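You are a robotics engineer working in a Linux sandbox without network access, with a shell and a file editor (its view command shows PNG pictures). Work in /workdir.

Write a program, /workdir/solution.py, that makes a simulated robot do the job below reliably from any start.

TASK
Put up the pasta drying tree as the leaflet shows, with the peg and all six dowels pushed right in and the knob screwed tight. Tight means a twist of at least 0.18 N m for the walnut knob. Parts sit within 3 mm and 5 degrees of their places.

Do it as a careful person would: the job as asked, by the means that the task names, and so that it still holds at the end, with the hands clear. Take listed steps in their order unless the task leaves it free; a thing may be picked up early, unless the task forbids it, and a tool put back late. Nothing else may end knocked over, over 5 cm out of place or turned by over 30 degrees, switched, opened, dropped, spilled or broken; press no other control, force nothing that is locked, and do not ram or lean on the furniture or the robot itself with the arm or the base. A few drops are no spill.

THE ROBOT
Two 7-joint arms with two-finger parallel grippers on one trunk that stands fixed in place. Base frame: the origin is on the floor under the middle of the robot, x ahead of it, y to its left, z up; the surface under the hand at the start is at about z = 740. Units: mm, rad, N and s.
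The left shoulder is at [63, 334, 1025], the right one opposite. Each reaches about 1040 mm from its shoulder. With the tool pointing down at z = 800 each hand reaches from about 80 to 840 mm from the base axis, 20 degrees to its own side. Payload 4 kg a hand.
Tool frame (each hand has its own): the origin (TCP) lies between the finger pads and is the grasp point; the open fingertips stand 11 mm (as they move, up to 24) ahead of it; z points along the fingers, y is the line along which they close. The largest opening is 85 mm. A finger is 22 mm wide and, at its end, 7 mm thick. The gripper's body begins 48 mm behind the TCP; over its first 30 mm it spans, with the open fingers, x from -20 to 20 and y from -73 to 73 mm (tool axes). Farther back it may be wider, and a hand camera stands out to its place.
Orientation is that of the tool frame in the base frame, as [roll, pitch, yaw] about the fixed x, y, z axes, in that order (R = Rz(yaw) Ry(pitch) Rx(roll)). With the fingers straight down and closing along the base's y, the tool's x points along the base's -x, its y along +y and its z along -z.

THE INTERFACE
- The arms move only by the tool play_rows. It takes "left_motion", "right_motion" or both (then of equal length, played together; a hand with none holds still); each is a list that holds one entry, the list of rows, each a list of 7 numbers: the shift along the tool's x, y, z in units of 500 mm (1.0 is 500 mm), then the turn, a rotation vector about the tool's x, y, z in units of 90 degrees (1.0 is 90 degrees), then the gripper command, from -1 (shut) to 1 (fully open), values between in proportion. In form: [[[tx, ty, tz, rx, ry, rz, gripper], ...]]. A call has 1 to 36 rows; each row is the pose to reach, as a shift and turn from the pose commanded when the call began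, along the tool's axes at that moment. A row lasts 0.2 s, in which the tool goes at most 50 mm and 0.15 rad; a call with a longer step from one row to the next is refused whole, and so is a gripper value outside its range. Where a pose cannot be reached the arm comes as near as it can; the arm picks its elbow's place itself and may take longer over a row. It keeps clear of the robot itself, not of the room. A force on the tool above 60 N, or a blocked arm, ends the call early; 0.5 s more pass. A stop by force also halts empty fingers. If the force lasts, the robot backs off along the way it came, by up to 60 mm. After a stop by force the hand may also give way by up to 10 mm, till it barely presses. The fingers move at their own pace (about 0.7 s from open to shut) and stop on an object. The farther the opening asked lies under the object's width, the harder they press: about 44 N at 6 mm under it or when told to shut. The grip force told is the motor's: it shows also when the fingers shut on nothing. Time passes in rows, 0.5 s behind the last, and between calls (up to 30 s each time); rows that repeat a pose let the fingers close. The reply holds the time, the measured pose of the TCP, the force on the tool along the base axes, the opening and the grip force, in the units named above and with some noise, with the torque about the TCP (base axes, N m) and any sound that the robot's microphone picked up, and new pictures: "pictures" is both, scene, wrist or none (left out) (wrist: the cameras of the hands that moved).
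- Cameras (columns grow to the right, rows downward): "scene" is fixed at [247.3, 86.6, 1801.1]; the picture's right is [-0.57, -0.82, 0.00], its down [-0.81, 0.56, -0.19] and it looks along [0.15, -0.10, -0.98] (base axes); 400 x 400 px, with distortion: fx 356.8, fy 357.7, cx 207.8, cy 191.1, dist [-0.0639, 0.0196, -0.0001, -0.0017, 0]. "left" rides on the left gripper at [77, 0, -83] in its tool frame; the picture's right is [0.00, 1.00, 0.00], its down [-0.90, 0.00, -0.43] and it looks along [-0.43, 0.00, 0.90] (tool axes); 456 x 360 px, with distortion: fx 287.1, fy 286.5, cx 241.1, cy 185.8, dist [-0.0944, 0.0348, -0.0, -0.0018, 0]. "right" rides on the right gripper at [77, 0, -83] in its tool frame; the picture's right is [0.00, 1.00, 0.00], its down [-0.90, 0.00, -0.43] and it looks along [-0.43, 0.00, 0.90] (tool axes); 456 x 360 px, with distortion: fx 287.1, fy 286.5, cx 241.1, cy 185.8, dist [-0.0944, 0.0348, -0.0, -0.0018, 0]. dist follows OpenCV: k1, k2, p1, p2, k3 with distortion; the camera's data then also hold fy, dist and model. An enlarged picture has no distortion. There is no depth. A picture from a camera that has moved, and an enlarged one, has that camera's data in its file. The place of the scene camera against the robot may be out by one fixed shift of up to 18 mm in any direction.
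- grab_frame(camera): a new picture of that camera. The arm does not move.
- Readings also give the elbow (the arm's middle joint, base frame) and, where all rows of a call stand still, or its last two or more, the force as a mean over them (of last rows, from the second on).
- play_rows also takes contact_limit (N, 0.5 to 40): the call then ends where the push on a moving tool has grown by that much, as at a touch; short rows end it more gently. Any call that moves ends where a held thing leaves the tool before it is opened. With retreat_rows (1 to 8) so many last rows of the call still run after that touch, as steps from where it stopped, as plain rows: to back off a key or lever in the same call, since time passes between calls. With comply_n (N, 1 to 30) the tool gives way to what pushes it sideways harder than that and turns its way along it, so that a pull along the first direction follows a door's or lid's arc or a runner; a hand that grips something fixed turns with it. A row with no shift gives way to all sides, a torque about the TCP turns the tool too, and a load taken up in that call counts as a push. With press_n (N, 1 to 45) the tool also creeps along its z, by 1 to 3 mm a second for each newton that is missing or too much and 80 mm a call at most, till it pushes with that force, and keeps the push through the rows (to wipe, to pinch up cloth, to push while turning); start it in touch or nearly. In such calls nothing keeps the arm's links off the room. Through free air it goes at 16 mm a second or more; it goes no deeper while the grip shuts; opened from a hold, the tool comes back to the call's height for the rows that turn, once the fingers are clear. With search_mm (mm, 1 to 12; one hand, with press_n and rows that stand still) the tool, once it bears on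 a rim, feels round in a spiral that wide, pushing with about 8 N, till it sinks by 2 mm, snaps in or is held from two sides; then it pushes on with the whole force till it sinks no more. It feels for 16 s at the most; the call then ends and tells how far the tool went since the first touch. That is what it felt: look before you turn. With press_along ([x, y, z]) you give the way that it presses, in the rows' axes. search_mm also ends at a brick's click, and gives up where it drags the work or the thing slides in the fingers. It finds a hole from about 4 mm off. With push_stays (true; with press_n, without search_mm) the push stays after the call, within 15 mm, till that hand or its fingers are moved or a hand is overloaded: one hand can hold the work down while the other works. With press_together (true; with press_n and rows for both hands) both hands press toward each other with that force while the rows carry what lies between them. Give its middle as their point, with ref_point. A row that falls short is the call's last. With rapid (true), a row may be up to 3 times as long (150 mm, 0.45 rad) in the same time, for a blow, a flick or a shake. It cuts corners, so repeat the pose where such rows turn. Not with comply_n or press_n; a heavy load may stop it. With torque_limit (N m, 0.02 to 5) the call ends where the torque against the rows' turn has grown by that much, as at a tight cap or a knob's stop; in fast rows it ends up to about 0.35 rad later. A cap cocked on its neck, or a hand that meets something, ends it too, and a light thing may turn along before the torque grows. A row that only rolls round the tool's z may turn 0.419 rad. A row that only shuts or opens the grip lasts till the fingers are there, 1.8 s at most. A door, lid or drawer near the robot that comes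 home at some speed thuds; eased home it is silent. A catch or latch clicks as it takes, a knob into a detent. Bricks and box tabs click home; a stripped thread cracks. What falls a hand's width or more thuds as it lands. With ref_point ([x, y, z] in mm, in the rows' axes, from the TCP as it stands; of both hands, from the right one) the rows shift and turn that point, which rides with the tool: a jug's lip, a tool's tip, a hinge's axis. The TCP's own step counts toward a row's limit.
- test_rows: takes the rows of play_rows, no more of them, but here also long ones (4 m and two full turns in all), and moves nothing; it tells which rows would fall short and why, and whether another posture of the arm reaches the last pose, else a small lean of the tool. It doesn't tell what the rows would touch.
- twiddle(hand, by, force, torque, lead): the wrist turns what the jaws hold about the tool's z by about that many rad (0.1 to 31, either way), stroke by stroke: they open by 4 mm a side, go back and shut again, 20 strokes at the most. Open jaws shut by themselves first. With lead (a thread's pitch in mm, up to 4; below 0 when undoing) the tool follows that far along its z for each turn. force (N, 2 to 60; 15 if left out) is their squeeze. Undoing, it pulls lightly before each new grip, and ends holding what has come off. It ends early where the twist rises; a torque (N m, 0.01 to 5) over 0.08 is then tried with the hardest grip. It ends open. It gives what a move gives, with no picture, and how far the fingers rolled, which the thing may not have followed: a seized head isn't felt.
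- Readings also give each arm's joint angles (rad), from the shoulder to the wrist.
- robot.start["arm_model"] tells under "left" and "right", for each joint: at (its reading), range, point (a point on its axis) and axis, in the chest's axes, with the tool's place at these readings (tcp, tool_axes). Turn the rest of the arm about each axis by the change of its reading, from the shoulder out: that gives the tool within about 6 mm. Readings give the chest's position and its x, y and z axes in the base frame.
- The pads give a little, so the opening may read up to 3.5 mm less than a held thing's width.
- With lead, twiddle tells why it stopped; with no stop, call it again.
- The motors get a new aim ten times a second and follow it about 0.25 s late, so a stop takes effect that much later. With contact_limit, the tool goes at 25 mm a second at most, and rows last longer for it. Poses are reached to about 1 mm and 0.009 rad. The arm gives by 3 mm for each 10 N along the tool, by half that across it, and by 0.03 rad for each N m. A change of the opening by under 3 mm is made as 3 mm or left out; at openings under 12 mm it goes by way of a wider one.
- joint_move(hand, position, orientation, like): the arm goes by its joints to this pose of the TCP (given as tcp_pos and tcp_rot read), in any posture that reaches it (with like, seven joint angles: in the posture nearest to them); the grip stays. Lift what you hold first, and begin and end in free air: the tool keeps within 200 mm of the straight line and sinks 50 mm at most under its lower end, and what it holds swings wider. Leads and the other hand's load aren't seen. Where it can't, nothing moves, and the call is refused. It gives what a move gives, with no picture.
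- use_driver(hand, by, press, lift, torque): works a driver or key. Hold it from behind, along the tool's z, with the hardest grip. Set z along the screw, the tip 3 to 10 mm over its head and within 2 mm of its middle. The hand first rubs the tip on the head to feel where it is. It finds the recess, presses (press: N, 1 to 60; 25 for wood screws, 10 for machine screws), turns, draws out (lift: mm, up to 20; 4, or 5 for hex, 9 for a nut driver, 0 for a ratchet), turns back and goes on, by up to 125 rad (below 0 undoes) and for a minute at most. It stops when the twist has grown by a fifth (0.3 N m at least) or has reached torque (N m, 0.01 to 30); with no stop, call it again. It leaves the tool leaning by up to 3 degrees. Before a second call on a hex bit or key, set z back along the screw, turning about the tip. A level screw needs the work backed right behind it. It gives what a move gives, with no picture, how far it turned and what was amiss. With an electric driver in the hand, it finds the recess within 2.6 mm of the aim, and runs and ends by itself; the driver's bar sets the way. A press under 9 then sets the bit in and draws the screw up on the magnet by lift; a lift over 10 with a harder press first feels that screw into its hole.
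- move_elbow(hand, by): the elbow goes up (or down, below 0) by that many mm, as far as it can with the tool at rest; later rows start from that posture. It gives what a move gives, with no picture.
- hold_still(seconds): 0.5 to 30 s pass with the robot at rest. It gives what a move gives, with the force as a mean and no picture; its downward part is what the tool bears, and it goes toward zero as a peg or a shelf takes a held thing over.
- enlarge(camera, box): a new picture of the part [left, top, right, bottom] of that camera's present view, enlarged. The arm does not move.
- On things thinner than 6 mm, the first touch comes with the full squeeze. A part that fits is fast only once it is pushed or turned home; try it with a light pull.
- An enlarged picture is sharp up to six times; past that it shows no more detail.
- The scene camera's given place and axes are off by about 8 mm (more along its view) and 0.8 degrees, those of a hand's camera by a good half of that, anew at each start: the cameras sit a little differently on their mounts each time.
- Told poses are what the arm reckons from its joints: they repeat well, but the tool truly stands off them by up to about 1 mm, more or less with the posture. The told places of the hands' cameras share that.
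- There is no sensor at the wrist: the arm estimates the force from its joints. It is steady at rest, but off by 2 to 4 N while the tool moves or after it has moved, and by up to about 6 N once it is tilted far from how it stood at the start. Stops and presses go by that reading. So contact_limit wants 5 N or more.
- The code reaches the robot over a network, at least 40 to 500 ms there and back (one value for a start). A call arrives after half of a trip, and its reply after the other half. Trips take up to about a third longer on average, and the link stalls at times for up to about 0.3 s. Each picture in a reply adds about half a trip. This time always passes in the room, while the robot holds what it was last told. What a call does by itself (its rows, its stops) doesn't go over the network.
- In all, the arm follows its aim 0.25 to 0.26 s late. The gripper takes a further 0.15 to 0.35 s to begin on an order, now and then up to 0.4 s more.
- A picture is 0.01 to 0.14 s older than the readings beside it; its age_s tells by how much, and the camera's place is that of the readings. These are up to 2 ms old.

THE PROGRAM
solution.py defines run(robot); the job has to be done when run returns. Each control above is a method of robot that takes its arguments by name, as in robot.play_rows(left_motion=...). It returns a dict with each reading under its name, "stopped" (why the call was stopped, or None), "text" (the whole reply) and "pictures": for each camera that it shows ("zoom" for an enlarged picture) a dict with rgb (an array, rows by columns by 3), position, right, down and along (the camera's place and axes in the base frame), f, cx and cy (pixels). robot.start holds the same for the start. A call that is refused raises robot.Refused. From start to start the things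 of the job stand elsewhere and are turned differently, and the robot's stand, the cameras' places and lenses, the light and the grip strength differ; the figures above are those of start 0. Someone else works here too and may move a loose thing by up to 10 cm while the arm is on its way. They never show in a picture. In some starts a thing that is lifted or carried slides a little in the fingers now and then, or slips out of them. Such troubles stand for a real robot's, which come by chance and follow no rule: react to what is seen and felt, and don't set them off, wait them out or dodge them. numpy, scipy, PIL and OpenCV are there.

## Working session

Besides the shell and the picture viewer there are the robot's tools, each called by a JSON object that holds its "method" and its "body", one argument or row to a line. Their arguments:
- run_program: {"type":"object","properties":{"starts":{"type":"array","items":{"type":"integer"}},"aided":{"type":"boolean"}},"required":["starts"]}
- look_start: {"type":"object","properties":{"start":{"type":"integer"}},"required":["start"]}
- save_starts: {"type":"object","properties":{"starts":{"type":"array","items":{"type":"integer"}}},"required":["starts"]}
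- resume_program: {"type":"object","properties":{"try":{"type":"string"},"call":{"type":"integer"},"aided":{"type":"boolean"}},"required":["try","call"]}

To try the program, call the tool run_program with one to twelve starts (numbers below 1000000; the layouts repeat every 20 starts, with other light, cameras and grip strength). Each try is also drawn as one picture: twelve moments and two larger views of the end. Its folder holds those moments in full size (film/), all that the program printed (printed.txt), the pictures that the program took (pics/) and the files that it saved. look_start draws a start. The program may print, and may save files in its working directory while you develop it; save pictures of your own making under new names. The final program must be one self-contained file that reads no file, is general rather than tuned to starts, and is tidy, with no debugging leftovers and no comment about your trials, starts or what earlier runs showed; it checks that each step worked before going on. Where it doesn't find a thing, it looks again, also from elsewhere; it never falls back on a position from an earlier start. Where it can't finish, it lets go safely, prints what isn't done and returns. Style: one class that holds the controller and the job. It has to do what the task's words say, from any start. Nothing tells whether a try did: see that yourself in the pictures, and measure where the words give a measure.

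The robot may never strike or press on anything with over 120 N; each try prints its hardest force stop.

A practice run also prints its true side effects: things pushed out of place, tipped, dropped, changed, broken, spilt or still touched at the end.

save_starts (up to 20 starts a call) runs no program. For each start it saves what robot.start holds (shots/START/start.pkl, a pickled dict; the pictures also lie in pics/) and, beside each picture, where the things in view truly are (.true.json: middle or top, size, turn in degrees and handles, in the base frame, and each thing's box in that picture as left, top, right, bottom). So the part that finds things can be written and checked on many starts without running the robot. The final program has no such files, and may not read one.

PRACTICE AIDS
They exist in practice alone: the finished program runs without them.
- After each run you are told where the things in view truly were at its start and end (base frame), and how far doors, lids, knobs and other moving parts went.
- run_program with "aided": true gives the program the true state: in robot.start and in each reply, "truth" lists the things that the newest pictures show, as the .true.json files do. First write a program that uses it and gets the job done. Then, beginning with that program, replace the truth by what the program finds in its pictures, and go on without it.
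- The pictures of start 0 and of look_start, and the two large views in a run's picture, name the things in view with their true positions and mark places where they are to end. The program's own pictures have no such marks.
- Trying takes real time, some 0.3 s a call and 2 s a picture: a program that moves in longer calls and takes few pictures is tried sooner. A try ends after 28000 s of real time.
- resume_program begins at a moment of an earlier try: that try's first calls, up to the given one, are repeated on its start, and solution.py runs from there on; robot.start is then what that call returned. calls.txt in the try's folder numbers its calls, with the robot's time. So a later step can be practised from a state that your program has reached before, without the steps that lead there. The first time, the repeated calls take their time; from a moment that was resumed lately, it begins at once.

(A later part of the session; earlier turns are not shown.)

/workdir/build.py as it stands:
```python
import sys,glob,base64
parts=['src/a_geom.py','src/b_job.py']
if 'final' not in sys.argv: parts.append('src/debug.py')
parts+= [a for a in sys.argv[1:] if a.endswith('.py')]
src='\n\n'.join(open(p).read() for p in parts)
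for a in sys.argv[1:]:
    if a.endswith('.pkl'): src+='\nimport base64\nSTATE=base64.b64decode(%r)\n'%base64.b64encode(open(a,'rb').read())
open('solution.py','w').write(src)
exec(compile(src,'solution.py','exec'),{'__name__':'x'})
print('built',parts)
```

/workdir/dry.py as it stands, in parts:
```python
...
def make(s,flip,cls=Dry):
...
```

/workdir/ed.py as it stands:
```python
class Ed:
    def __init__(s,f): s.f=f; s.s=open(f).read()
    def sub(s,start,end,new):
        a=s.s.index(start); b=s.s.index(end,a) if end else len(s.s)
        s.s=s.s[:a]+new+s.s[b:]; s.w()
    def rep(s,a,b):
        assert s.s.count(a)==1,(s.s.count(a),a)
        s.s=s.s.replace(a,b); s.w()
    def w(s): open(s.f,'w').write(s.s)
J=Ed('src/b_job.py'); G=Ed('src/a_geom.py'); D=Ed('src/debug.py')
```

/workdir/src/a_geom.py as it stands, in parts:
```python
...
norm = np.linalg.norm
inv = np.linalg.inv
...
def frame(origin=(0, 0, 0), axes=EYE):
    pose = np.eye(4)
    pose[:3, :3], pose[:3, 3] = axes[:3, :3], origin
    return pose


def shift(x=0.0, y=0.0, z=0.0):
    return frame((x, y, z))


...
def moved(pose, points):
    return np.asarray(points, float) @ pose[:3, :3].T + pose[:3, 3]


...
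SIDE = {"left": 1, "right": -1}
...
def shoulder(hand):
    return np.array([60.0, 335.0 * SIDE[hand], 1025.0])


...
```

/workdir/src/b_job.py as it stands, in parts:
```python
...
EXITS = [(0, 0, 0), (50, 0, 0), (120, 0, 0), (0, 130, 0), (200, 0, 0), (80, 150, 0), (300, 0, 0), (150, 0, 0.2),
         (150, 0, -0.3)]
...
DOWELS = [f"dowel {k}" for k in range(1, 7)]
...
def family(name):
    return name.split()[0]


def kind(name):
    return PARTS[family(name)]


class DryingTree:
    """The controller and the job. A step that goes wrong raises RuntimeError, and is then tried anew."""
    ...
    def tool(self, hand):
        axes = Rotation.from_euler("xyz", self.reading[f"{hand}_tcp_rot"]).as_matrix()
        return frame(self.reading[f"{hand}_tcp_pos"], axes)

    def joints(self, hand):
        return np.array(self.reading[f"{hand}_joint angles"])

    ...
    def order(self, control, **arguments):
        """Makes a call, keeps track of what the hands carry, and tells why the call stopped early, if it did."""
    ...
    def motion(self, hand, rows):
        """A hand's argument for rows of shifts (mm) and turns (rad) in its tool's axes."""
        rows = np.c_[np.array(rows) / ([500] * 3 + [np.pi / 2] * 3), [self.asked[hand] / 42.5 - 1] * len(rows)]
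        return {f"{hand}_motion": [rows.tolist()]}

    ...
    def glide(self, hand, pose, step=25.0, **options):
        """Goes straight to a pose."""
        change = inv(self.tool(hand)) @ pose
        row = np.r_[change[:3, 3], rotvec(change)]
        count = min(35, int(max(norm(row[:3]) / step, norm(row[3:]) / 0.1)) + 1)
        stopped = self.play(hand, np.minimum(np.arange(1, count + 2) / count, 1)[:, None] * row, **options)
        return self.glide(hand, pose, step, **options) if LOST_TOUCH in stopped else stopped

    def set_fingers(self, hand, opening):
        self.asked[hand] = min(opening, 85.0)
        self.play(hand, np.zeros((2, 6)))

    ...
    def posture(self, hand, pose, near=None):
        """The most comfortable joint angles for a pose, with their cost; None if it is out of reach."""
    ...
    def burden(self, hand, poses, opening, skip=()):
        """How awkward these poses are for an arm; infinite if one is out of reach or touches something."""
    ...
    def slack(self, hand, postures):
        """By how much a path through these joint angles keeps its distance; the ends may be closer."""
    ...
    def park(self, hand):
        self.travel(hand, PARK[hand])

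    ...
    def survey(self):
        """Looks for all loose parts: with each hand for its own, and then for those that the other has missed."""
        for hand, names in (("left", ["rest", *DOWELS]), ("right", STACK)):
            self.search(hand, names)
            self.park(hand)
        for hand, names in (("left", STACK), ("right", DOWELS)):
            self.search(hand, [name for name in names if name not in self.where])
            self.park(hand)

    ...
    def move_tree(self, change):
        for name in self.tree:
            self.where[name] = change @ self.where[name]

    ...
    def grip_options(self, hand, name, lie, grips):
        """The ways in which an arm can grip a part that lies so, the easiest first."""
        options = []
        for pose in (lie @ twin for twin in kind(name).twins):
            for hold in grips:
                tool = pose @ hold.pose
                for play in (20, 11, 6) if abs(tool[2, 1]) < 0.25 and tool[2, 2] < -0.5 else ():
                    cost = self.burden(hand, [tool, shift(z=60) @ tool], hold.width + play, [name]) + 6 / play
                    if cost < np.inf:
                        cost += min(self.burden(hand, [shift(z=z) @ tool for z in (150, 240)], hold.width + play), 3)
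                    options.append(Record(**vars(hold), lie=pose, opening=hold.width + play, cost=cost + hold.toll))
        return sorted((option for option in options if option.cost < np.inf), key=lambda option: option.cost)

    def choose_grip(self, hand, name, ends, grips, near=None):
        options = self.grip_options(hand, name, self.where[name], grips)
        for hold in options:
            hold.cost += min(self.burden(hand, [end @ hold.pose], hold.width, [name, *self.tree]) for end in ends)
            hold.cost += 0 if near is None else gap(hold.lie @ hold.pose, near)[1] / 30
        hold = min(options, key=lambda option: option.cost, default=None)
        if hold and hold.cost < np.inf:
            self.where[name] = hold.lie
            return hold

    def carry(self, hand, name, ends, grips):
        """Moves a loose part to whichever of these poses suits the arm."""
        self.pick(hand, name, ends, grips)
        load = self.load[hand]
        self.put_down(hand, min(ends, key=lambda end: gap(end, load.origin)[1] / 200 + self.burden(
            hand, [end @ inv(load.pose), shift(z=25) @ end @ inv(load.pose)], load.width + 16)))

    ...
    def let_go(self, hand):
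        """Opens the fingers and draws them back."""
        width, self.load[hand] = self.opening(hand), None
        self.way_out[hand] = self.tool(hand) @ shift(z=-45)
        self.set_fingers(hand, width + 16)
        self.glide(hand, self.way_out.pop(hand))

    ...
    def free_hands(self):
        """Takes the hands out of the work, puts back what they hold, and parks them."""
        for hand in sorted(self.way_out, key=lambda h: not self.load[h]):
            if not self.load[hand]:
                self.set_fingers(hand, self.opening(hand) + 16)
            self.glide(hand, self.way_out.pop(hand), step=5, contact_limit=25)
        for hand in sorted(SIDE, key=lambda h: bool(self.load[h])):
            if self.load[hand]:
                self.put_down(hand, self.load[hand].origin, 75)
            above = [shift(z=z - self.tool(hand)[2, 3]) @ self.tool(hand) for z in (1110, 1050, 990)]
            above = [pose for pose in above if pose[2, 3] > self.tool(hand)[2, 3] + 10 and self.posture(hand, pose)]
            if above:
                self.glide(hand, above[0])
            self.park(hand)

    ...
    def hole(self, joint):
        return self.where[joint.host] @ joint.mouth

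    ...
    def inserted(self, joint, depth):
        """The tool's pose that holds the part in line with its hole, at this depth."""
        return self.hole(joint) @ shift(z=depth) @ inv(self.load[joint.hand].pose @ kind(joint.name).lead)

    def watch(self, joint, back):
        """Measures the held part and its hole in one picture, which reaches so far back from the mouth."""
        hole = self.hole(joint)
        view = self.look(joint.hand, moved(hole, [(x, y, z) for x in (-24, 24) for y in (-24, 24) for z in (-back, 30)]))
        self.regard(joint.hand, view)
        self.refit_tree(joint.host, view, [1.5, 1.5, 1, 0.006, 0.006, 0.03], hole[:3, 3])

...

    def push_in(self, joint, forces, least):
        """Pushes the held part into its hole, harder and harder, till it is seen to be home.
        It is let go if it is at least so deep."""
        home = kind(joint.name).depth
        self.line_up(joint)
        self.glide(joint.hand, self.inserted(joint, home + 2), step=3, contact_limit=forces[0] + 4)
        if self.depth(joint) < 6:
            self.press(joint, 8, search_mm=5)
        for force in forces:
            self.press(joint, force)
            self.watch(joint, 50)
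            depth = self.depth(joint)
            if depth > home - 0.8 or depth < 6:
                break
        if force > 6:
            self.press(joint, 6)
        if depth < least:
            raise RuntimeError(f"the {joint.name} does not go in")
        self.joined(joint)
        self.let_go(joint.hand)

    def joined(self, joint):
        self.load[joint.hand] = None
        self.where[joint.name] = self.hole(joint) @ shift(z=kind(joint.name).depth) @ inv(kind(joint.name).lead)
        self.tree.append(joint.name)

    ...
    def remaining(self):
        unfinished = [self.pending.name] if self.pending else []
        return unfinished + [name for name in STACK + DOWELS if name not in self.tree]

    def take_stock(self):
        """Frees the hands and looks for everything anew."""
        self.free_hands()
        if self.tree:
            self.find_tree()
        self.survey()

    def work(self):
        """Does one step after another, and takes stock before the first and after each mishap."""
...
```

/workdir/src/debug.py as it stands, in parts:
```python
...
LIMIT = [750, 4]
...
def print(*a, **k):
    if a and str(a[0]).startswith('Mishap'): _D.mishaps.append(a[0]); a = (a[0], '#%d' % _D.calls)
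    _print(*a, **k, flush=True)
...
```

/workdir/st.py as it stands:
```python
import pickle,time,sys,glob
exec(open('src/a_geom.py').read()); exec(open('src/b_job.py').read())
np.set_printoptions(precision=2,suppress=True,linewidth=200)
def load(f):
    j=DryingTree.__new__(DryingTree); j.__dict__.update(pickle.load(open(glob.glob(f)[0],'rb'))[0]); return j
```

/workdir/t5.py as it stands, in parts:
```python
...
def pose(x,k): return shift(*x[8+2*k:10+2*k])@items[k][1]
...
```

```bash
cat /tmp/bash_jobs.1000/8575bfae10ee/stdout /tmp/bash_jobs.1000/8575bfae10ee/stderr | cut -c1-220
```

```text
built ['src/a_geom.py', 'src/b_job.py', 'src/debug.py']
0 69s 412 [521. -22.] OK []
1 70s 413 [450.  19.] OK []
2 19s 395 [380. -53.] OK ['relay post']
3 127s 426 [425. -25.] OK ['right slack -4 to [432. -39. 941.] (1)']
4 63s 410 [515.   5.] OK []
5 59s 405 [517.  -3.] OK ['post toll']
6 51s 439 [485. -55.] OK ['relay head', 'relay peg']
7 82s 419 [507.  45.] OK ['left jump 2.7 at [ 429.  334. 1110.]']
8 93s 428 [461. -31.] OK ['left jump 2.2 at [ 458.  292. 1110.]', 'relay peg']
9 60s 419 [485.  35.] OK ['relay peg']
10 56s 406 [515. -25.] OK []
11 99s 400 [500. -39.] OK ['post toll']
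12 38s 412 [414. -72.] OK ['post toll']
13 33s 408 [440.  80.] OK []
14 80s 255 [498.  34.] Mishap: the right hand finds no free way. | Not done: knob. ['post toll', 'relay knob', 'knob toll']
15 70s 422 [425. -10.] OK []
16 36s 394 [336.  45.] OK []
17 50s 414 [515. -25.] OK []
18 71s 406 [485.  35.] OK ['left slack -24 to [ 290.  420. 1130.] (0)']
19 72s 423 [499. -37.] OK ['post toll', 'relay peg']

real	12m1.898s
user	21m24.680s
sys	0m0.512s
```

```bash
cd /workdir && cat dry_023.txt | cut -c1-160 | sed -n '8,9p;15p;19p'; cat > d6.py <<'EOF'
from dry import *
j=make(int(sys.argv[1]),1)
for n in ('relay','carry','pick','put_down','travel','fit_knob','fit_head','set_foot','calibrate'):
    def w(n=n,f=getattr(Dry,n)):
        def g(s,*a,**k):
            if len(s.tree) in eval(sys.argv[2]): print(n,[x if isinstance(x,str) else x[:3,3].round() if getattr(x,'shape',0)==(4,4) else '..' for x in a])
            return f(s,*a,**k)
        setattr(Dry,n,g)
    w()
print({n:moved(p,kind(n).middle).round().tolist() for n,p in j.truth.items() if n not in DOWELS})
j.take_stock()
try:
    while len(j.tree)<=max(eval(sys.argv[2])): getattr(j,'fit_'+family(j.remaining()[0]))()
except RuntimeError as e: print(e)
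pickle.dump({k:v for k,v in j.__dict__.items() if k!='robot'},open('d6.pkl','wb')) if 0 else 0
for h in SIDE: print(h,j.tool(h).round(2)[:3],j.joints(h).round(2))
print([ (round(h.cost,1),h.opening) for h in j.grip_options('right','knob',j.truth['knob'],kind('knob').grips)])
EOF
OMP_NUM_THREADS=1 python3 d6.py 14 "[4]"
```

```text
7 94s 411 [507.  45.] OK ['left jump 2.7 at [ 429.  334. 1110.]']
8 111s 423 [461. -31.] OK ['left jump 2.2 at [ 458.  292. 1110.]', 'relay peg']
14 60s 396 [498.  34.] OK ['post toll', 'relay knob', 'knob toll']
18 68s 400 [485.  35.] OK ['left slack -24 to [ 290.  420. 1130.] (0)']
{'foot': [498.0, 34.0, 766.0], 'post': [481.0, -239.0, 751.0], 'peg': [285.0, -158.0, 748.0], 'head': [645.0, -137.0, 753.0], 'knob': [264.0, -289.0, 754.0], 'rest': [372.0, 319.0, 750.0]}
fit_knob []
relay ['right', 'knob']
travel ['left', array([ 290.,  420., 1130.])]
carry ['right', 'knob', '..', '..']
pick ['right', 'knob', '..', '..']
travel ['right', array([ 273., -286.,  831.])]
put_down ['right', array([ 400., -300.,  740.])]
travel ['right', array([ 392., -305.,  796.])]
the right hand finds no free way
left [[   0.5    -0.87   -0.    290.  ]
 [  -0.87   -0.5    -0.    420.  ]
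 [   0.      0.     -1.   1130.  ]] [-2.32  0.3  -2.32  1.74  0.22  1.61  1.03]
right [[   0.82    0.31   -0.48  272.93]
 [   0.27   -0.95   -0.15 -286.1 ]
 [  -0.5     0.     -0.87  801.27]] [-0.2   0.75 -0.66  2.11  0.44  1.01 -0.48]
[]
```

```bash
cd /workdir && cat >> d6.py <<'EOF'
ld=j.load['right']; 
goalpose=LAST[0]
print(goalpose.round(2)[:3]); g=j.posture('right',goalpose); print(g)
start=j.tool('right'); hand='right'
for up,back,inw in EXITS:
    for end in (start,goalpose):
        p=shift(*inw*(shoulder(hand)-end[:3,3])[:2],up)@end@shift(z=-back); q=j.posture(hand,p,j.joints(hand) if end is start else g.joints); print(up,back,inw,q and q.joints.round(2))
print(j.slack(hand,[j.joints(hand),g.joints]))
EOF
sed -i 's/^            if len(s.tree) in eval/            if n=="travel": LAST[:]=[a[1]]\n            if len(s.tree) in eval/; s/^j=make/LAST=[]\nj=make/' d6.py; OMP_NUM_THREADS=1 python3 d6.py 14 "[4]" | tail -24
```

```text
{'foot': [498.0, 34.0, 766.0], 'post': [481.0, -239.0, 751.0], 'peg': [285.0, -158.0, 748.0], 'head': [645.0, -137.0, 753.0], 'knob': [264.0, -289.0, 754.0], 'rest': [372.0, 319.0, 750.0]}
fit_knob []
relay ['right', 'knob']
travel ['left', array([ 290.,  420., 1130.])]
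carry ['right', 'knob', '..', '..']
pick ['right', 'knob', '..', '..']
travel ['right', array([ 273., -286.,  831.])]
put_down ['right', array([ 400., -300.,  740.])]
travel ['right', array([ 392., -305.,  796.])]
the right hand finds no free way
left [[   0.5    -0.87   -0.    290.  ]
 [  -0.87   -0.5    -0.    420.  ]
 [   0.      0.     -1.   1130.  ]] [-2.32  0.3  -2.32  1.74  0.22  1.61  1.03]
right [[   0.82    0.31   -0.48  272.93]
 [   0.27   -0.95   -0.15 -286.1 ]
 [  -0.5     0.     -0.87  801.27]] [-0.2   0.75 -0.66  2.11  0.44  1.01 -0.48]
[]
[[  -0.75   -0.5     0.43  391.87]
 [  -0.43    0.87    0.25 -304.7 ]
 [  -0.5     0.     -0.87  796.27]]
None
0 0 0 [-0.2   0.75 -0.66  2.11  0.44  1.01 -0.48]Traceback (most recent call last):
  File "/workdir/d6.py", line 26, in <module>
    p=shift(*inw*(shoulder(hand)-end[:3,3])[:2],up)@end@shift(z=-back); q=j.posture(hand,p,j.joints(hand) if end is start else g.joints); print(up,back,inw,q and q.joints.round(2))
                                                                                                                               ^^^^^^^^
AttributeError: 'NoneType' object has no attribute 'joints'
```

```bash
cd /workdir && cat > p.py <<'EOF'
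from ed import *
J.sub('        options = []\n        for pose in (lie @ twin', '    def choose_grip', '''        options = []
        for twin, hold in product(kind(name).twins, grips):
            tool = lie @ twin @ hold.pose
            if abs(tool[2, 1]) < 0.25 and tool[2, 2] < -0.5:
                cost, opening = min((self.burden(hand, [tool, shift(z=60) @ tool], hold.width + play, [name]) + 6 / play,
                                     hold.width + play) for play in (20, 11, 6))
                if cost < np.inf:
                    cost += hold.toll + min(self.burden(hand, [shift(z=z) @ tool for z in (150, 240)], opening), 3)
                    options.append(Record(**vars(hold), lie=lie @ twin, opening=opening, cost=cost))
        return sorted(options, key=lambda option: option.cost)

''')
J.rep('''min(self.burden(hand, [end @ hold.pose], hold.width, [name, *self.tree]) for end in ends)''',
'''min(self.burden(hand, [shift(z=z) @ end @ hold.pose for z in (0, 25)], hold.width,
                                         [name, *self.tree]) for end in ends)''')
J.sub('            above = [shift(z=z - self', '            self.park(hand)\n\n    # -----', '''            for z in (1110, 1050, 990):
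                above = shift(z=max(z - self.tool(hand)[2, 3], 0)) @ self.tool(hand)
                posture = self.posture(hand, above, self.joints(hand))
                if posture and abs(posture.joints - self.joints(hand)).max() < 1.3:
                    self.glide(hand, above)
                    break
''')
EOF
python3 p.py && python3 build.py && export OMP_NUM_THREADS=1 && (python3 dry.py 1 14 7 > d_a.txt & python3 dry.py 1 8 6 > d_b.txt; wait; cat d_a.txt d_b.txt); ls runs/025_start*/state*fit_post* | head -20
```

```text
built ['src/a_geom.py', 'src/b_job.py', 'src/debug.py']
14 74s 260 [498.  34.] Mishap: the right hand finds no free way. | Not done: knob, dowel 1, dowel 2, dowel 3, dowel 4, dowel 5, dowel 6. ['post toll', 'relay knob', 'knob toll']
7 93s 419 [507.  45.] The tree is up. ['left slack -6 to [ 290.  420. 1130.] (0)']
runs/025_start1/state_071_fit_post.pkl
runs/025_start10/state_068_fit_post.pkl
runs/025_start11/state_052_fit_post.pkl
runs/025_start13/state_066_fit_post.pkl
runs/025_start15/state_067_fit_post.pkl
runs/025_start17/state_068_fit_post.pkl
runs/025_start18/state_066_fit_post.pkl
runs/025_start3/state_066_fit_post.pkl
runs/025_start4/state_068_fit_post.pkl
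runs/025_start8/state_067_fit_post.pkl
runs/025_start9/state_067_fit_post.pkl
runs/025_start9/state_135_fit_post.pklTraceback (most recent call last):
  File "/workdir/dry.py", line 91, in <module>
    print(a,'%.0fs'%(time.time()-t),j.robot.n,j.where['foot'][:2,3].round(),' | '.join(dict.fromkeys(o.getvalue().strip().split('\n'))),list(dict.fromkeys(j.robot.notes)),flush=True)
                                              ~~~~~~~^^^^^^^^
KeyError: 'foot'
```

```bash
cd /workdir && export OMP_NUM_THREADS=1 && cat > d7.py <<'EOF'
from dry import *
j=make(int(sys.argv[1]),1)
j.work()
EOF
(python3 d7.py 8 2>&1 | tail -8 > d_a.txt &  python3 d6.py 14 "[4]" 2>&1 | sed -n '2,12p;17,22p' > d_b.txt; wait; cat d_a.txt d_b.txt)
```

```text
Mishap: the left hand finds no free way.
Mishap: the left hand finds no free way.
Mishap: the left hand finds no free way.
Mishap: the left hand finds no free way.
Mishap: the left hand finds no free way.
Mishap: the left hand finds no free way.
Mishap: the left hand finds no free way.
Not done: foot, post, peg, head, knob, dowel 1, dowel 2, dowel 3, dowel 4, dowel 5, dowel 6.
fit_knob []
relay ['right', 'knob']
travel ['left', array([ 290.,  420., 1130.])]
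carry ['right', 'knob', '..', '..']
pick ['right', 'knob', '..', '..']
travel ['right', array([ 273., -286.,  831.])]
put_down ['right', array([ 400., -300.,  740.])]
travel ['right', array([ 392., -305.,  796.])]
the right hand finds no free way
left [[   0.5    -0.87   -0.    290.  ]
 [  -0.87   -0.5    -0.    420.  ]
[]
[[  -0.75   -0.5     0.43  391.87]
 [  -0.43    0.87    0.25 -304.7 ]
 [  -0.5     0.     -0.87  796.27]]
None
0 0 0 [-0.2   0.75 -0.66  2.11  0.44  1.01 -0.48]
```

```bash
cd /workdir && cat > p.py <<'EOF'
from ed import *
J.rep('''            hand, [end @ inv(load.pose), shift(z=25) @ end @ inv(load.pose)], load.width + 16)))''',
'''            hand, [shift(z=z) @ end @ inv(load.pose) for z in (3, 25)], load.width + 16)))''')
J.sub('            for z in (1110, 1050, 990):', '            self.park(hand)\n\n    # -----', '''            above = [shift(z=z - self.tool(hand)[2, 3]) @ self.tool(hand) for z in (1110, 1050, 990)]
            above = [pose for pose in above if pose[2, 3] > self.tool(hand)[2, 3] + 10 and self.posture(hand, pose)]
            if above:
                self.glide(hand, above[0])
''')
EOF
python3 p.py && python3 build.py && export OMP_NUM_THREADS=1 && (python3 dry.py 1 14 2 > d_a.txt & python3 dry.py 1 8 6 > d_b.txt; wait; cat d_a.txt d_b.txt); ls runs/025_start{1,3,4,10,18}/state*
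```

```text
built ['src/a_geom.py', 'src/b_job.py', 'src/debug.py']
14 64s 405 [498.  34.] The tree is up. ['post toll', 'relay knob', 'knob toll']
2 16s 395 [380. -53.] The tree is up. ['relay post']
8 97s 430 [461. -31.] The tree is up. ['left jump 2.2 at [ 458.  292. 1110.]', 'relay peg']
6 47s 439 [485. -55.] The tree is up. ['relay head', 'relay peg']
runs/025_start1/state_026_fit_foot.pkl
runs/025_start1/state_040_set_foot.pkl
runs/025_start1/state_071_fit_post.pkl
runs/025_start1/state_093_fit_peg.pkl
runs/025_start1/state_136_fit_head.pkl
runs/025_start1/state_159_fit_knob.pkl
runs/025_start1/state_186_fit_dowel.pkl
runs/025_start1/state_226_fit_dowel.pkl
runs/025_start1/state_276_fit_dowel.pkl
runs/025_start1/state_359_fit_dowel.pkl
runs/025_start1/state_404_fit_dowel.pkl
runs/025_start1/state_460_fit_dowel.pkl
runs/025_start1/state_498_end.pkl
runs/025_start10/state_021_fit_foot.pkl
runs/025_start10/state_035_set_foot.pkl
runs/025_start10/state_068_fit_post.pkl
runs/025_start10/state_090_fit_peg.pkl
runs/025_start10/state_134_fit_head.pkl
runs/025_start10/state_156_fit_knob.pkl
runs/025_start10/state_183_fit_dowel.pkl
runs/025_start10/state_234_fit_dowel.pkl
runs/025_start10/state_298_fit_dowel.pkl
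runs/025_start10/state_347_fit_dowel.pkl
runs/025_start10/state_397_fit_dowel.pkl
runs/025_start10/state_463_fit_dowel.pkl
runs/025_start10/state_515_end.pkl
runs/025_start18/state_020_fit_foot.pkl
runs/025_start18/state_035_set_foot.pkl
runs/025_start18/state_066_fit_post.pkl
runs/025_start18/state_088_fit_peg.pkl
runs/025_start18/state_130_fit_head.pkl
runs/025_start18/state_153_fit_knob.pkl
runs/025_start18/state_181_fit_dowel.pkl
runs/025_start18/state_245_fit_dowel.pkl
runs/025_start18/state_333_fit_dowel.pkl
runs/025_start18/state_389_fit_dowel.pkl
runs/025_start18/state_445_fit_dowel.pkl
runs/025_start18/state_483_end.pkl
runs/025_start3/state_020_fit_foot.pkl
runs/025_start3/state_034_set_foot.pkl
runs/025_start3/state_066_fit_post.pkl
runs/025_start3/state_087_fit_peg.pkl
runs/025_start3/state_127_fit_head.pkl
runs/025_start3/state_149_fit_knob.pkl
runs/025_start3/state_177_fit_dowel.pkl
runs/025_start3/state_216_fit_dowel.pkl
runs/025_start3/state_288_fit_dowel.pkl
runs/025_start3/state_340_fit_dowel.pkl
runs/025_start3/state_415_fit_dowel.pkl
runs/025_start3/state_507_fit_dowel.pkl
runs/025_start3/state_600_fit_dowel.pkl
runs/025_start3/state_656_end.pkl
runs/025_start4/state_023_fit_foot.pkl
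runs/025_start4/state_037_set_foot.pkl
runs/025_start4/state_068_fit_post.pkl
runs/025_start4/state_090_fit_peg.pkl
runs/025_start4/state_131_fit_head.pkl
runs/025_start4/state_153_fit_knob.pkl
runs/025_start4/state_181_fit_dowel.pkl
runs/025_start4/state_257_fit_dowel.pkl
runs/025_start4/state_308_fit_dowel.pkl
runs/025_start4/state_361_fit_dowel.pkl
runs/025_start4/state_407_fit_dowel.pkl
runs/025_start4/state_456_fit_dowel.pkl
runs/025_start4/state_507_end.pkl
```

```bash
cd /workdir && cat > e9.py <<'EOF'
def experiment(job):
    LIMIT[:] = [1250, 11]
    rng = np.random.default_rng(int(job.tool('left')[0, 3] * 10))
    todo = ['post', 'peg', 'head', 'knob', 'dowel', 'dowel']
    plain = DryingTree.travel
    def travel(self, hand, pose):
        load = self.load[hand]
        if load and family(load.name) in todo and not getattr(load, 'tested', 0) and self.tree:
            load.tested = 1; todo.remove(family(load.name)); print('DROP', load.name)
            tool = self.tool(hand); d = pose[:3, 3] - tool[:3, 3]; d[2] = max(d[2], 0) + 60; d /= norm(d); k = int(rng.integers(0, 3))
            rows = np.outer(np.arange(1, k + 6), np.r_[tool[:3, :3].T @ d * 14, rng.normal(size=3) * 0.025])
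            m = self.motion(hand, rows)
            for r in m[hand + '_motion'][0][k:]: r[6] = min(load.width + 14, 85) / 42.5 - 1
            self.load[hand] = None; self.order('play_rows', **m); self.set_fingers(hand, 0); self.load[hand] = load
            self.order('hold_still', seconds=0.5)
        return plain(self, hand, pose)
    DryingTree.travel = travel
    job.work()
EOF
cat > e10.py <<'EOF'
def experiment(job):
    rng = np.random.default_rng(int(job.tool('left')[0, 3] * 10))
    plain = DryingTree.line_up
    def line_up(self, joint):
        plain(self, joint)
        size = dict(post=4.5, peg=3.5, head=4, knob=0, dowel=3.2)[family(joint.name)]
        if size:
            a = rng.uniform(0, 6.28); e = self.hole(joint)[:3, :3] @ [size * np.cos(a), size * np.sin(a), 0]
            print('ERROR', joint.name, e); self.move_tree(frame(e)); self.glide(joint.hand, self.inserted(joint, -joint.standoff))
            joint.e = e
    DryingTree.line_up = line_up
    press = DryingTree.press
    def p(self, joint, force, **o):
        press(self, joint, force, **o)
        if o: print('SEARCHED', joint.name, self.reading['stopped'], (inv(self.hole(joint)) @ self.where[joint.name] @ kind(joint.name).lead)[:3, 3])
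        if hasattr(joint, 'e'): self.move_tree(frame(-joint.e)); del joint.e
    DryingTree.press = p
    sq = DryingTree.squeeze_in
    def s(self, joint, *a):
        if hasattr(joint, 'e'): self.move_tree(frame(-joint.e)); del joint.e
        return sq(self, joint, *a)
    DryingTree.squeeze_in = s
    rem = DryingTree.remaining
    DryingTree.remaining = lambda self: [n for n in rem(self) if self.pending or len(self.tree) < 8]
    job.work()
EOF
python3 build.py e10.py
```

```text
built ['src/a_geom.py', 'src/b_job.py', 'src/debug.py', 'e10.py']
```

{"method": "run_program", "body": {
  "starts": [1,4,10,13],
  "aided": true
}}

```text
start 1: the program ran to its end; ended at 993 s after 321 calls; force stops 0; side effects: gk tree post is still touched; picture: runs/031_start1/film.png
truly, at the start (base frame, mm): marble foot middle [450.0, 19.0, 773.0], turned -92.0 degrees; beech post middle [615.0, -192.0, 751.0], turned 8.0 degrees; walnut peg middle [291.0, -19.0, 748.0], turned 21.0 degrees; walnut head middle [340.0, -276.0, 753.0], turned 167.0 degrees; beech dowel middle [587.0, 406.0, 761.0], turned -38.0 degrees; beech dowel middle [567.0, 379.0, 761.0], turned -38.0 degrees; beech dowel middle [546.0, 352.0, 761.0], turned -38.0 degrees; beech dowel middle [525.0, 325.0, 761.0], turned -38.0 degrees; beech dowel middle [504.0, 299.0, 761.0], turned -38.0 degrees; beech dowel middle [483.0, 272.0, 761.0], turned -38.0 degrees; walnut knob middle [470.0, -128.0, 754.0], turned -101.0 degrees; dowel rest middle [535.0, 338.0, 750.0], turned -128.0 degrees; leaflet middle [841.0, 27.0, 873.0], turned -74.0 degrees
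truly, at the end (base frame, mm): marble foot middle [456.0, 22.0, 773.0], turned -156.0 degrees; beech post middle [458.0, 18.0, 902.0], turned 24.0 degrees; walnut peg middle [291.0, -19.0, 748.0], turned 21.0 degrees; walnut head middle [340.0, -276.0, 753.0], turned 167.0 degrees; beech dowel middle [587.0, 406.0, 761.0], turned -38.0 degrees; beech dowel middle [567.0, 379.0, 761.0], turned -38.0 degrees; beech dowel middle [546.0, 352.0, 761.0], turned -38.0 degrees; beech dowel middle [525.0, 325.0, 761.0], turned -38.0 degrees; beech dowel middle [504.0, 299.0, 761.0], turned -38.0 degrees; beech dowel middle [483.0, 272.0, 761.0], turned -38.0 degrees; walnut knob middle [411.0, -138.0, 754.0], turned -124.0 degrees; dowel rest middle [535.0, 338.0, 750.0], turned -128.0 degrees; leaflet middle [841.0, 27.0, 873.0], turned -74.0 degrees
calls 321 t 992.8 tree ['foot']
Mishap: the post does not go in. #93
Mishap: the post does not go in. #166
Mishap: the post does not go in. #239
Mishap: the post has left the fingers. #242
Mishap: the post does not go in. #321
Error SystemError('dev limit') [('work', 1685), ('free_hands', 1246), ('glide', 661), ('play', 654), ('_o', 1724)] #321

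start 4: the program ran to its end; ended at 1060 s after 391 calls; force stops 0; side effects: gk tree post is still touched; picture: runs/031_start4/film.png
truly, at the start (base frame, mm): marble foot middle [549.0, 26.0, 773.0], turned 160.0 degrees; beech post middle [524.0, -268.0, 751.0], turned -12.0 degrees; walnut peg middle [337.0, -82.0, 748.0], turned 43.0 degrees; walnut head middle [331.0, 50.0, 753.0], turned -43.0 degrees; beech dowel middle [486.0, 436.0, 761.0], turned 18.0 degrees; beech dowel middle [497.0, 404.0, 761.0], turned 18.0 degrees; beech dowel middle [508.0, 371.0, 761.0], turned 18.0 degrees; beech dowel middle [518.0, 339.0, 761.0], turned 18.0 degrees; beech dowel middle [529.0, 307.0, 761.0], turned 18.0 degrees; beech dowel middle [540.0, 275.0, 761.0], turned 18.0 degrees; walnut knob middle [651.0, -123.0, 754.0], turned 111.0 degrees; dowel rest middle [513.0, 355.0, 750.0], turned -72.0 degrees
truly, at the end (base frame, mm): marble foot middle [515.0, 5.0, 773.0], turned -155.0 degrees; beech post middle [520.0, 5.0, 920.0], turned -148.0 degrees; walnut peg middle [337.0, -82.0, 748.0], turned 43.0 degrees; walnut head middle [331.0, 50.0, 753.0], turned -43.0 degrees; beech dowel middle [486.0, 436.0, 761.0], turned 18.0 degrees; beech dowel middle [497.0, 404.0, 761.0], turned 18.0 degrees; beech dowel middle [508.0, 371.0, 761.0], turned 18.0 degrees; beech dowel middle [518.0, 339.0, 761.0], turned 18.0 degrees; beech dowel middle [529.0, 307.0, 761.0], turned 18.0 degrees; beech dowel middle [540.0, 275.0, 761.0], turned 18.0 degrees; leaflet middle [841.0, 88.0, 873.0], turned -101.0 degrees; dowel rest middle [513.0, 355.0, 750.0], turned -72.0 degrees
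calls 391 t 1060.0 tree ['foot']
Mishap: the post does not go in. #90
Mishap: the post does not go in. #184
Mishap: the post does not go in. #253
Mishap: the post does not go in. #322
Mishap: the post does not go in. #391
Error SystemError('dev limit') [('work', 1685), ('free_hands', 1246), ('glide', 661), ('play', 654), ('_o', 1724)] #391

start 10: the program ran to its end; ended at 1016 s after 400 calls; force stops 0; side effects: gk tree post is still touched; gk tree peg is still touched; picture: runs/031_start10/film.png
truly, at the start (base frame, mm): marble foot middle [484.0, 18.0, 773.0], turned -78.0 degrees; beech post middle [664.0, -264.0, 751.0], turned 9.0 degrees; walnut peg middle [572.0, -205.0, 748.0], turned -124.0 degrees; walnut head middle [388.0, -232.0, 753.0], turned 42.0 degrees; beech dowel middle [466.0, 357.0, 761.0], turned -3.0 degrees; beech dowel middle [464.0, 323.0, 761.0], turned -3.0 degrees; beech dowel middle [462.0, 289.0, 761.0], turned -3.0 degrees; beech dowel middle [460.0, 255.0, 761.0], turned -3.0 degrees; beech dowel middle [458.0, 221.0, 761.0], turned -3.0 degrees; beech dowel middle [456.0, 187.0, 761.0], turned -3.0 degrees; walnut knob middle [567.0, -373.0, 754.0], turned 71.0 degrees; dowel rest middle [461.0, 271.0, 750.0], turned -93.0 degrees; leaflet middle [857.0, 129.0, 873.0], turned -74.0 degrees
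truly, at the end (base frame, mm): marble foot middle [512.0, -9.0, 773.0], turned -154.0 degrees; beech post middle [588.0, -156.0, 762.0], turned -153.0 degrees; walnut peg middle [543.0, -71.0, 790.0], turned 27.0 degrees; walnut head middle [388.0, -232.0, 753.0], turned 42.0 degrees; beech dowel middle [466.0, 357.0, 761.0], turned -3.0 degrees; beech dowel middle [464.0, 323.0, 761.0], turned -3.0 degrees; beech dowel middle [462.0, 289.0, 761.0], turned -3.0 degrees; beech dowel middle [460.0, 255.0, 761.0], turned -3.0 degrees; beech dowel middle [458.0, 221.0, 761.0], turned -3.0 degrees; beech dowel middle [456.0, 187.0, 761.0], turned -3.0 degrees; walnut knob middle [567.0, -373.0, 754.0], turned 71.0 degrees; dowel rest middle [461.0, 271.0, 750.0], turned -93.0 degrees; leaflet middle [857.0, 129.0, 873.0], turned -74.0 degrees
calls 400 t 1015.6 tree ['foot', 'post']
Mishap: the post does not go in. #91
Mishap: the post does not go in. #166
Mishap: the foot is not where it was. #262
Mishap: the left hand has no hold on the tree. #330
Mishap: the left hand has no hold on the tree. #400
Error SystemError('dev limit') [('take_stock', 1664), ('free_hands', 1245), ('set_fingers', 666), ('play', 654), ('_o', 1724)] #400

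start 13: the program ran to its end; ended at 1701 s after 643 calls; force stops 0; side effects: none; picture: runs/031_start13/film.png
truly, at the start (base frame, mm): marble foot middle [531.0, 109.0, 773.0], turned 75.0 degrees; beech post middle [570.0, -153.0, 751.0], turned -2.0 degrees; walnut peg middle [485.0, -45.0, 748.0], turned 108.0 degrees; walnut head middle [647.0, -104.0, 753.0], turned 180.0 degrees; beech dowel middle [528.0, 510.0, 761.0], turned 10.0 degrees; beech dowel middle [534.0, 477.0, 761.0], turned 10.0 degrees; beech dowel middle [540.0, 443.0, 761.0], turned 10.0 degrees; beech dowel middle [546.0, 410.0, 761.0], turned 10.0 degrees; beech dowel middle [552.0, 376.0, 761.0], turned 10.0 degrees; beech dowel middle [558.0, 343.0, 761.0], turned 10.0 degrees; walnut knob middle [628.0, -197.0, 754.0], turned 101.0 degrees; dowel rest middle [543.0, 426.0, 750.0], turned -80.0 degrees
truly, at the end (base frame, mm): marble foot middle [439.0, 87.0, 773.0], turned -104.0 degrees; beech post middle [440.0, 88.0, 880.0], turned 76.0 degrees; walnut peg middle [432.0, 89.0, 787.0], turned -103.0 degrees; walnut head middle [442.0, 90.0, 969.0], turned 76.0 degrees; beech dowel middle [528.0, 511.0, 761.0], turned 10.0 degrees; beech dowel middle [534.0, 477.0, 761.0], turned 10.0 degrees; beech dowel middle [540.0, 444.0, 761.0], turned 10.0 degrees; beech dowel middle [417.0, 171.0, 969.0], turned -73.0 degrees; beech dowel middle [500.0, 152.0, 967.0], turned -133.0 degrees; beech dowel middle [524.0, 70.0, 967.0], turned 167.0 degrees; walnut knob middle [442.0, 90.0, 996.0], turned 80.0 degrees
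calls 639 t 1701.4 tree ['foot', 'post', 'peg', 'head', 'knob', 'dowel 4', 'dowel 1', 'dowel 2']
Mishap: the dowel 1 does not go into its hole. #278
Mishap: the dowel 1 does not go into its hole. #363
Mishap: the dowel 2 does not go into its hole. #520 #639
```

```bash
cd /workdir && for s in 1 4 10 13; do echo == $s; grep -A5 "ERROR" runs/031_start$s/log.txt | grep "ERROR\|search_mm\|SEARCHED" | sed 's/^ *//' | cut -c1-330 | sed "s/{'press_n': 8.0, 'search_mm': 5.0}//" | head -16; done
```

```text
== 1
ERROR post [ 4.41 -0.88  0.  ]
#90 r play [465.5, 1.7, 913.9] F[-0.6, -0.7, 9.4] T[0.13, -0.16, 0.07] op 24.7/35  the right tool went since the first touch: [3.9, -2.4, -3.3]
SEARCHED post None [-2.82  3.07  3.09]
ERROR post [-3.41  2.93 -0.  ]
#163 r play [428.7, 19.4, 912.7] F[1.3, -1.2, 0.7] T[0.0, 0.23, 0.88] op 25.1/35  the right tool went since the first touch: [-3.0, -5.0, -5.4] stopped in row 4 (right hand): it sank and bears again, or is held from two sides; the commanded pose is now the measured one
SEARCHED post stopped in row 4 (right hand): it sank and bears again, or is held from two sides; the commanded pose is now the measured one [-0.47  3.51  5.14]
ERROR post [ 0.34 -4.49  0.  ]
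#236 r play [428.7, 15.3, 914.7] F[1.8, -2.4, 9.7] T[0.13, 0.29, 0.86] op 25.1/34  the right tool went since the first touch: [-5.4, -0.9, -2.3]
SEARCHED post None [ 0.66 -4.8   3.72]
ERROR post [ 1.1  -4.36 -0.  ]
== 4
ERROR post [ 4.03 -2.01 -0.  ]
#87 r play [520.2, -10.3, 914.2] F[1.3, 1.4, 7.7] T[0.08, -0.15, 0.03] op 25.2/44  the right tool went since the first touch: [-6.1, 0.8, -2.4]
SEARCHED post None [ 3.87 -4.03  2.3 ]
ERROR post [ 4.27  1.43 -0.  ]
#181 r play [522.4, -9.2, 914.5] F[2.0, 0.8, 9.3] T[0.05, -0.17, 0.06] op 25.2/44  the right tool went since the first touch: [-4.6, -1.1, -2.2]
SEARCHED post None [ 1.18 -2.16  1.86]
ERROR post [ 1.95 -4.05 -0.  ]
#250 r play [520.5, -16.0, 915.2] F[4.3, 2.1, 8.9] T[0.05, -0.4, 0.14] op 25.2/44  the right tool went since the first touch: [-4.0, -2.6, -1.7]
SEARCHED post None [-0.73 -1.93  1.49]
ERROR post [-0.54  4.47 -0.  ]
#319 r play [524.6, -9.4, 914.7] F[2.7, 2.6, 6.3] T[0.41, -0.13, 0.16] op 25.2/44  the right tool went since the first touch: [3.6, -4.4, -2.0]
SEARCHED post None [-4.29  2.28  1.84]
ERROR post [-2.41  3.8  -0.  ]
#388 r play [525.7, -8.5, 915.3] F[-1.5, 1.9, 4.3] T[0.19, -0.04, 0.05] op 25.2/44  the right tool went since the first touch: [5.3, -2.7, -1.5]
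SEARCHED post None [-4.14  4.83  1.38]
== 10
ERROR post [ 4.38  1.05 -0.01]
#88 r play [526.5, -42.9, 914.4] F[1.6, 0.1, 6.1] T[0.53, -0.18, -0.04] op 25.0/38  the right tool went since the first touch: [0.1, -4.9, -2.4]
SEARCHED post None [-3.62  0.01  2.07]
ERROR post [ 1.9  -4.08 -0.  ]
ERROR post [-4.49 -0.26  0.  ]
#232 r play [523.7, -42.8, 913.5] F[0.7, -1.2, 6.3] T[0.12, 0.27, 0.11] op 25.0/38  the right tool went since the first touch: [5.5, -1.0, -2.7]
SEARCHED post None [-3.06  4.23  2.77]
== 13
ERROR post [ 3.5   2.83 -0.01]
#84 r play [446.4, 65.8, 874.5] F[-0.5, 1.5, 1.5] T[-0.14, 0.03, 0.07] op 25.3/29  the right tool went since the first touch: [-3.8, -3.2, -41.6] stopped in row 4 (right hand): it sank and bears again, or is held from two sides; the commanded pose is now the measured one
SEARCHED post stopped in row 4 (right hand): it sank and bears again, or is held from two sides; the commanded pose is now the measured one [-0.4  -4.74 41.25]
ERROR peg [-2.96 -1.35 -1.28]
#116 r play [455.2, 48.5, 808.7] F[1.7, 0.2, -1.3] T[-0.03, 0.15, 0.03] op 16.0/29  the right tool went since the first touch: [-13.2, 39.0, 2.7] stopped in row 4 (right hand): it sank and bears again, or is held from two sides; the commanded pose is now the measured one
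SEARCHED peg stopped in row 4 (right hand): it sank and bears again, or is held from two sides; the commanded pose is now the measured one [-0.93 -4.31 43.81]
ERROR head [ 3.92 -0.79 -0.  ]
#152 r play [435.4, 87.3, 1001.3] F[0.3, 1.7, -1.1] T[-0.11, 0.03, 0.06] op 57.9/29  the right tool went since the first touch: [-7.9, 2.3, -6.1]
SEARCHED head None [-2.14 -7.74  6.24]
ERROR dowel 4 [-2.41 -0.64  2.  ]
ERROR dowel 1 [-1.67 -0.44  2.69]
ERROR dowel 1 [-2.6  -0.76 -1.71]
ERROR dowel 1 [-2.98 -0.84  0.83]
ERROR dowel 2 [-0.02  0.01  3.2 ]
ERROR dowel 2 [ 0.64  0.19 -3.13]
```

```bash
cd /workdir && grep -A14 "ERROR dowel" runs/031_start13/log.txt | grep "ERROR\|search_mm\|SEARCHED\|depth\|!!" | sed 's/^ *//' | cut -c1-260 | sed "s/{'press_n': 8.0, 'search_mm': 5.0}//; s/stopped in row.*sides//"; echo; awk '/ERROR post \[-4.49/{f=1} f{print; n++} n>34{exit}' runs/031_start10/log.txt | sed 's/^ *//' | cut -c1-170
```

```text
ERROR dowel 4 [-2.41 -0.64  2.  ]
depth dowel 4 3.7
#227 l play [405.9, 205.8, 980.3] F[1.4, 1.1, 1.4] T[0.27, 0.45, -0.16] op 9.9/29  the left tool went since the first touch: [1.6, -5.3, -3.5] ; t
SEARCHED dowel 4 ; the commanded pose is now the measured one [3.11 0.97 9.47]
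depth dowel 4 9.5
ERROR dowel 1 [-1.67 -0.44  2.69]
depth dowel 1 4.2
#278 l play [401.3, 212.3, 981.9] F[0.4, 5.8, 2.0] T[0.08, 0.3, -0.02] op 9.9/28  the left tool went since the first touch: [-3.2, -0.8, -3.9]
SEARCHED dowel 1 None [ 3.19 -1.7   3.92]
depth dowel 1 3.9
!! the dowel 1 does not go into its hole
!! the dowel 1 does not go into its hole
ERROR dowel 1 [-2.6  -0.76 -1.71]
depth dowel 1 2.8
#363 l play [403.4, 212.8, 975.2] F[-3.6, 5.8, 1.1] T[0.09, 0.27, -0.32] op 9.9/29  the left tool went since the first touch: [1.7, 0.1, -5.3]
SEARCHED dowel 1 None [4.75 1.51 3.26]
depth dowel 1 3.3
!! the dowel 1 does not go into its hole
!! the dowel 1 does not go into its hole
ERROR dowel 1 [-2.98 -0.84  0.83]
depth dowel 1 4.0
#447 l play [407.4, 206.2, 985.7] F[0.3, 1.2, -0.3] T[0.22, 0.28, -0.12] op 9.6/29  the left tool went since the first touch: [4.9, -4.8, 2.2] ; t
SEARCHED dowel 1 ; the commanded pose is now the measured one [-0.65  4.27  9.71]
depth dowel 1 9.7
ERROR dowel 2 [-0.02  0.01  3.2 ]
depth dowel 2 3.4
#520 l play [402.8, 212.3, 981.8] F[1.6, 6.6, 1.2] T[0.3, 0.26, 0.0] op 9.9/30  the left tool went since the first touch: [-3.3, -1.5, -4.1]
SEARCHED dowel 2 None [ 4.22 -2.07  4.  ]
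depth dowel 2 4.0
!! the dowel 2 does not go into its hole
!! the dowel 2 does not go into its hole
ERROR dowel 2 [ 0.64  0.19 -3.13]
depth dowel 2 3.5
#602 l play [406.9, 209.0, 981.5] F[1.0, 1.2, -1.1] T[0.07, 0.41, -0.25] op 9.6/29  the left tool went since the first touch: [4.2, -4.9, 2.4] ; t
SEARCHED dowel 2 ; the commanded pose is now the measured one [-2.06  1.84  9.37]
depth dowel 2 9.4

ERROR post [-4.49 -0.26  0.  ]
#230 r play [518.0, -41.8, 926.8] F[2.1, 0.8, -1.7] T[0.09, 0.18, 0.23] op 25.4/38 
#231 r play [518.0, -41.5, 916.3] F[0.9, -0.5, -0.7] T[0.19, 0.13, 0.14] op 25.4/38 {'contact_limit': 10.0} stopped in row 7 (right hand): TOUCH
depth post -0.1
#232 r play [523.7, -42.8, 913.5] F[0.7, -1.2, 6.3] T[0.12, 0.27, 0.11] op 25.0/38 {'press_n': 8.0, 'search_mm': 5.0} the right tool went since the first touch: [5.5, -1.
SEARCHED post None [-3.06  4.23  2.77]
#233 r play [523.4, -43.0, 913.5] F[0.6, -0.7, 4.4] T[0.22, 0.15, 0.08] op 25.0/38 {'press_n': 6.0}
fit #235 post True score 0.42 at [513.9 -26.6 913.5] moved [-3.6  4.1 -3.8] rot [ 0.9  1.  -0.1]
fit #235 post False score 0.51 at [513.9 -26.6 913.5] moved [0. 0. 0.] rot [-0.  0.  0.]
fit #235 foot True score 0.93 at [515.6 -26.9 766.1] moved [0.3 0.  0. ] rot [ 0.  -0.  -0.1]
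depth post 6.6
#236 r play [523.8, -43.2, 913.4] F[0.1, -2.2, 11.0] T[0.2, 0.38, 0.12] op 25.0/38 {'press_n': 12.0}
fit #238 post True score 0.45 at [514.6 -27.2 911.2] moved [-1.1  1.5 -2.2] rot [ 0.9  0.7 -0.2]
fit #238 post False score 0.51 at [514.6 -27.2 911.2] moved [0. 0. 0.] rot [-0. -0.  0.]
fit #238 foot True score 0.93 at [515.6 -26.9 766.1] moved [0. 0. 0.] rot [0. 0. 0.]
depth post 8.8
#239 r play [525.0, -43.5, 910.8] F[-0.3, -3.5, 13.3] T[0.34, 0.08, 0.08] op 21.8/38 {'press_n': 18.0}
fit #241 post False score 0.37 at [515.8 -27.4 908.6] moved [0. 0. 0.] rot [-0.  0. -0.]
fit #241 post True score 0.49 at [509.8 -16.8 880. ] moved [ -9.2  18.1 -27.9] rot [3.8 1.5 1.1]
fit #241 foot True score 0.89 at [515.4 -26.7 766.1] moved [-0.2  0.2  0. ] rot [0.  0.1 0. ]
depth post 39.3
#242 r play [524.9, -43.1, 910.9] F[0.8, -1.1, 4.9] T[0.31, 0.01, 0.03] op 21.8/37 {'press_n': 6.0}
> let_go(right) #242
#243 r play [525.1, -43.2, 910.8] F[-0.4, -0.6, -1.3] T[0.23, 0.04, 0.07] op 37.8/0 
#244 r play [537.8, -70.1, 939.6] F[0.4, 0.4, -1.3] T[0.2, 0.09, 0.05] op 37.8/0 
> fit_peg() #244
> bring(right, peg, 8) #244
> pick(right, peg, .., ..) #244
#245 r play [537.8, -70.0, 939.5] F[0.3, 0.5, -1.5] T[0.2, 0.09, 0.06] op 35.1/0 
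> travel(right, [ 549.  -184.8  828.7]) #245
fit #249 peg True score 0.82 at [ 571.7 -204.3  748.1] moved [-4.3 -1.2  0. ] rot [ 0.   0.1 -0. ]
#250 r play [544.7, -185.6, 813.7] F[1.0, 0.8, 0.3] T[-0.08, -0.15, 0.03] op 36.3/0 
#251 r play [545.0, -186.6, 769.3] F[1.7, 2.6, 0.3] T[-0.29, 0.03, -0.13] op 36.3/0 {'contact_limit': 8.0}
fit #253 peg True score 0.70 at [ 571.5 -204.4  748.1] moved [-0.2 -0.2  0. ] rot [ 0.1  0.  -0. ]
#254 r play [545.0, -186.6, 769.3] F[1.6, 2.6, 0.4] T[-0.29, 0.03, -0.13] op 16.0/38 
```

```bash
cd /workdir && cat > p.py <<'EOF'
from ed import *
J.sub('    def push_in', '        if force > 6:', '''    def push_in(self, joint, forces, least):
        """Pushes the held part into its hole, harder and harder, till it is seen to be home and the hand has gone
        that far too. It is let go if it is at least so deep."""
        hand, home = joint.hand, kind(joint.name).depth
        self.line_up(joint)
        mouth, way = self.inserted(joint, 0)[:3, 3], self.hole(joint)[:3, 2]
        self.glide(hand, self.inserted(joint, home + 2), step=3, contact_limit=forces[0] + 4)
        for force in forces:
            self.press(joint, force)
            self.watch(joint, 50)
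            depth = min(self.depth(joint), (self.tool(hand)[:3, 3] - mouth) @ way + 2)
            if depth > home - 0.8 or depth < 6:
                break
''')
J.rep('''        self.joined(joint)
        self.let_go(joint.hand)
''','''        self.joined(joint)
        self.let_go(hand)
''')
EOF
python3 p.py && python3 build.py e9.py
```

```text
built ['src/a_geom.py', 'src/b_job.py', 'src/debug.py', 'e9.py']
```

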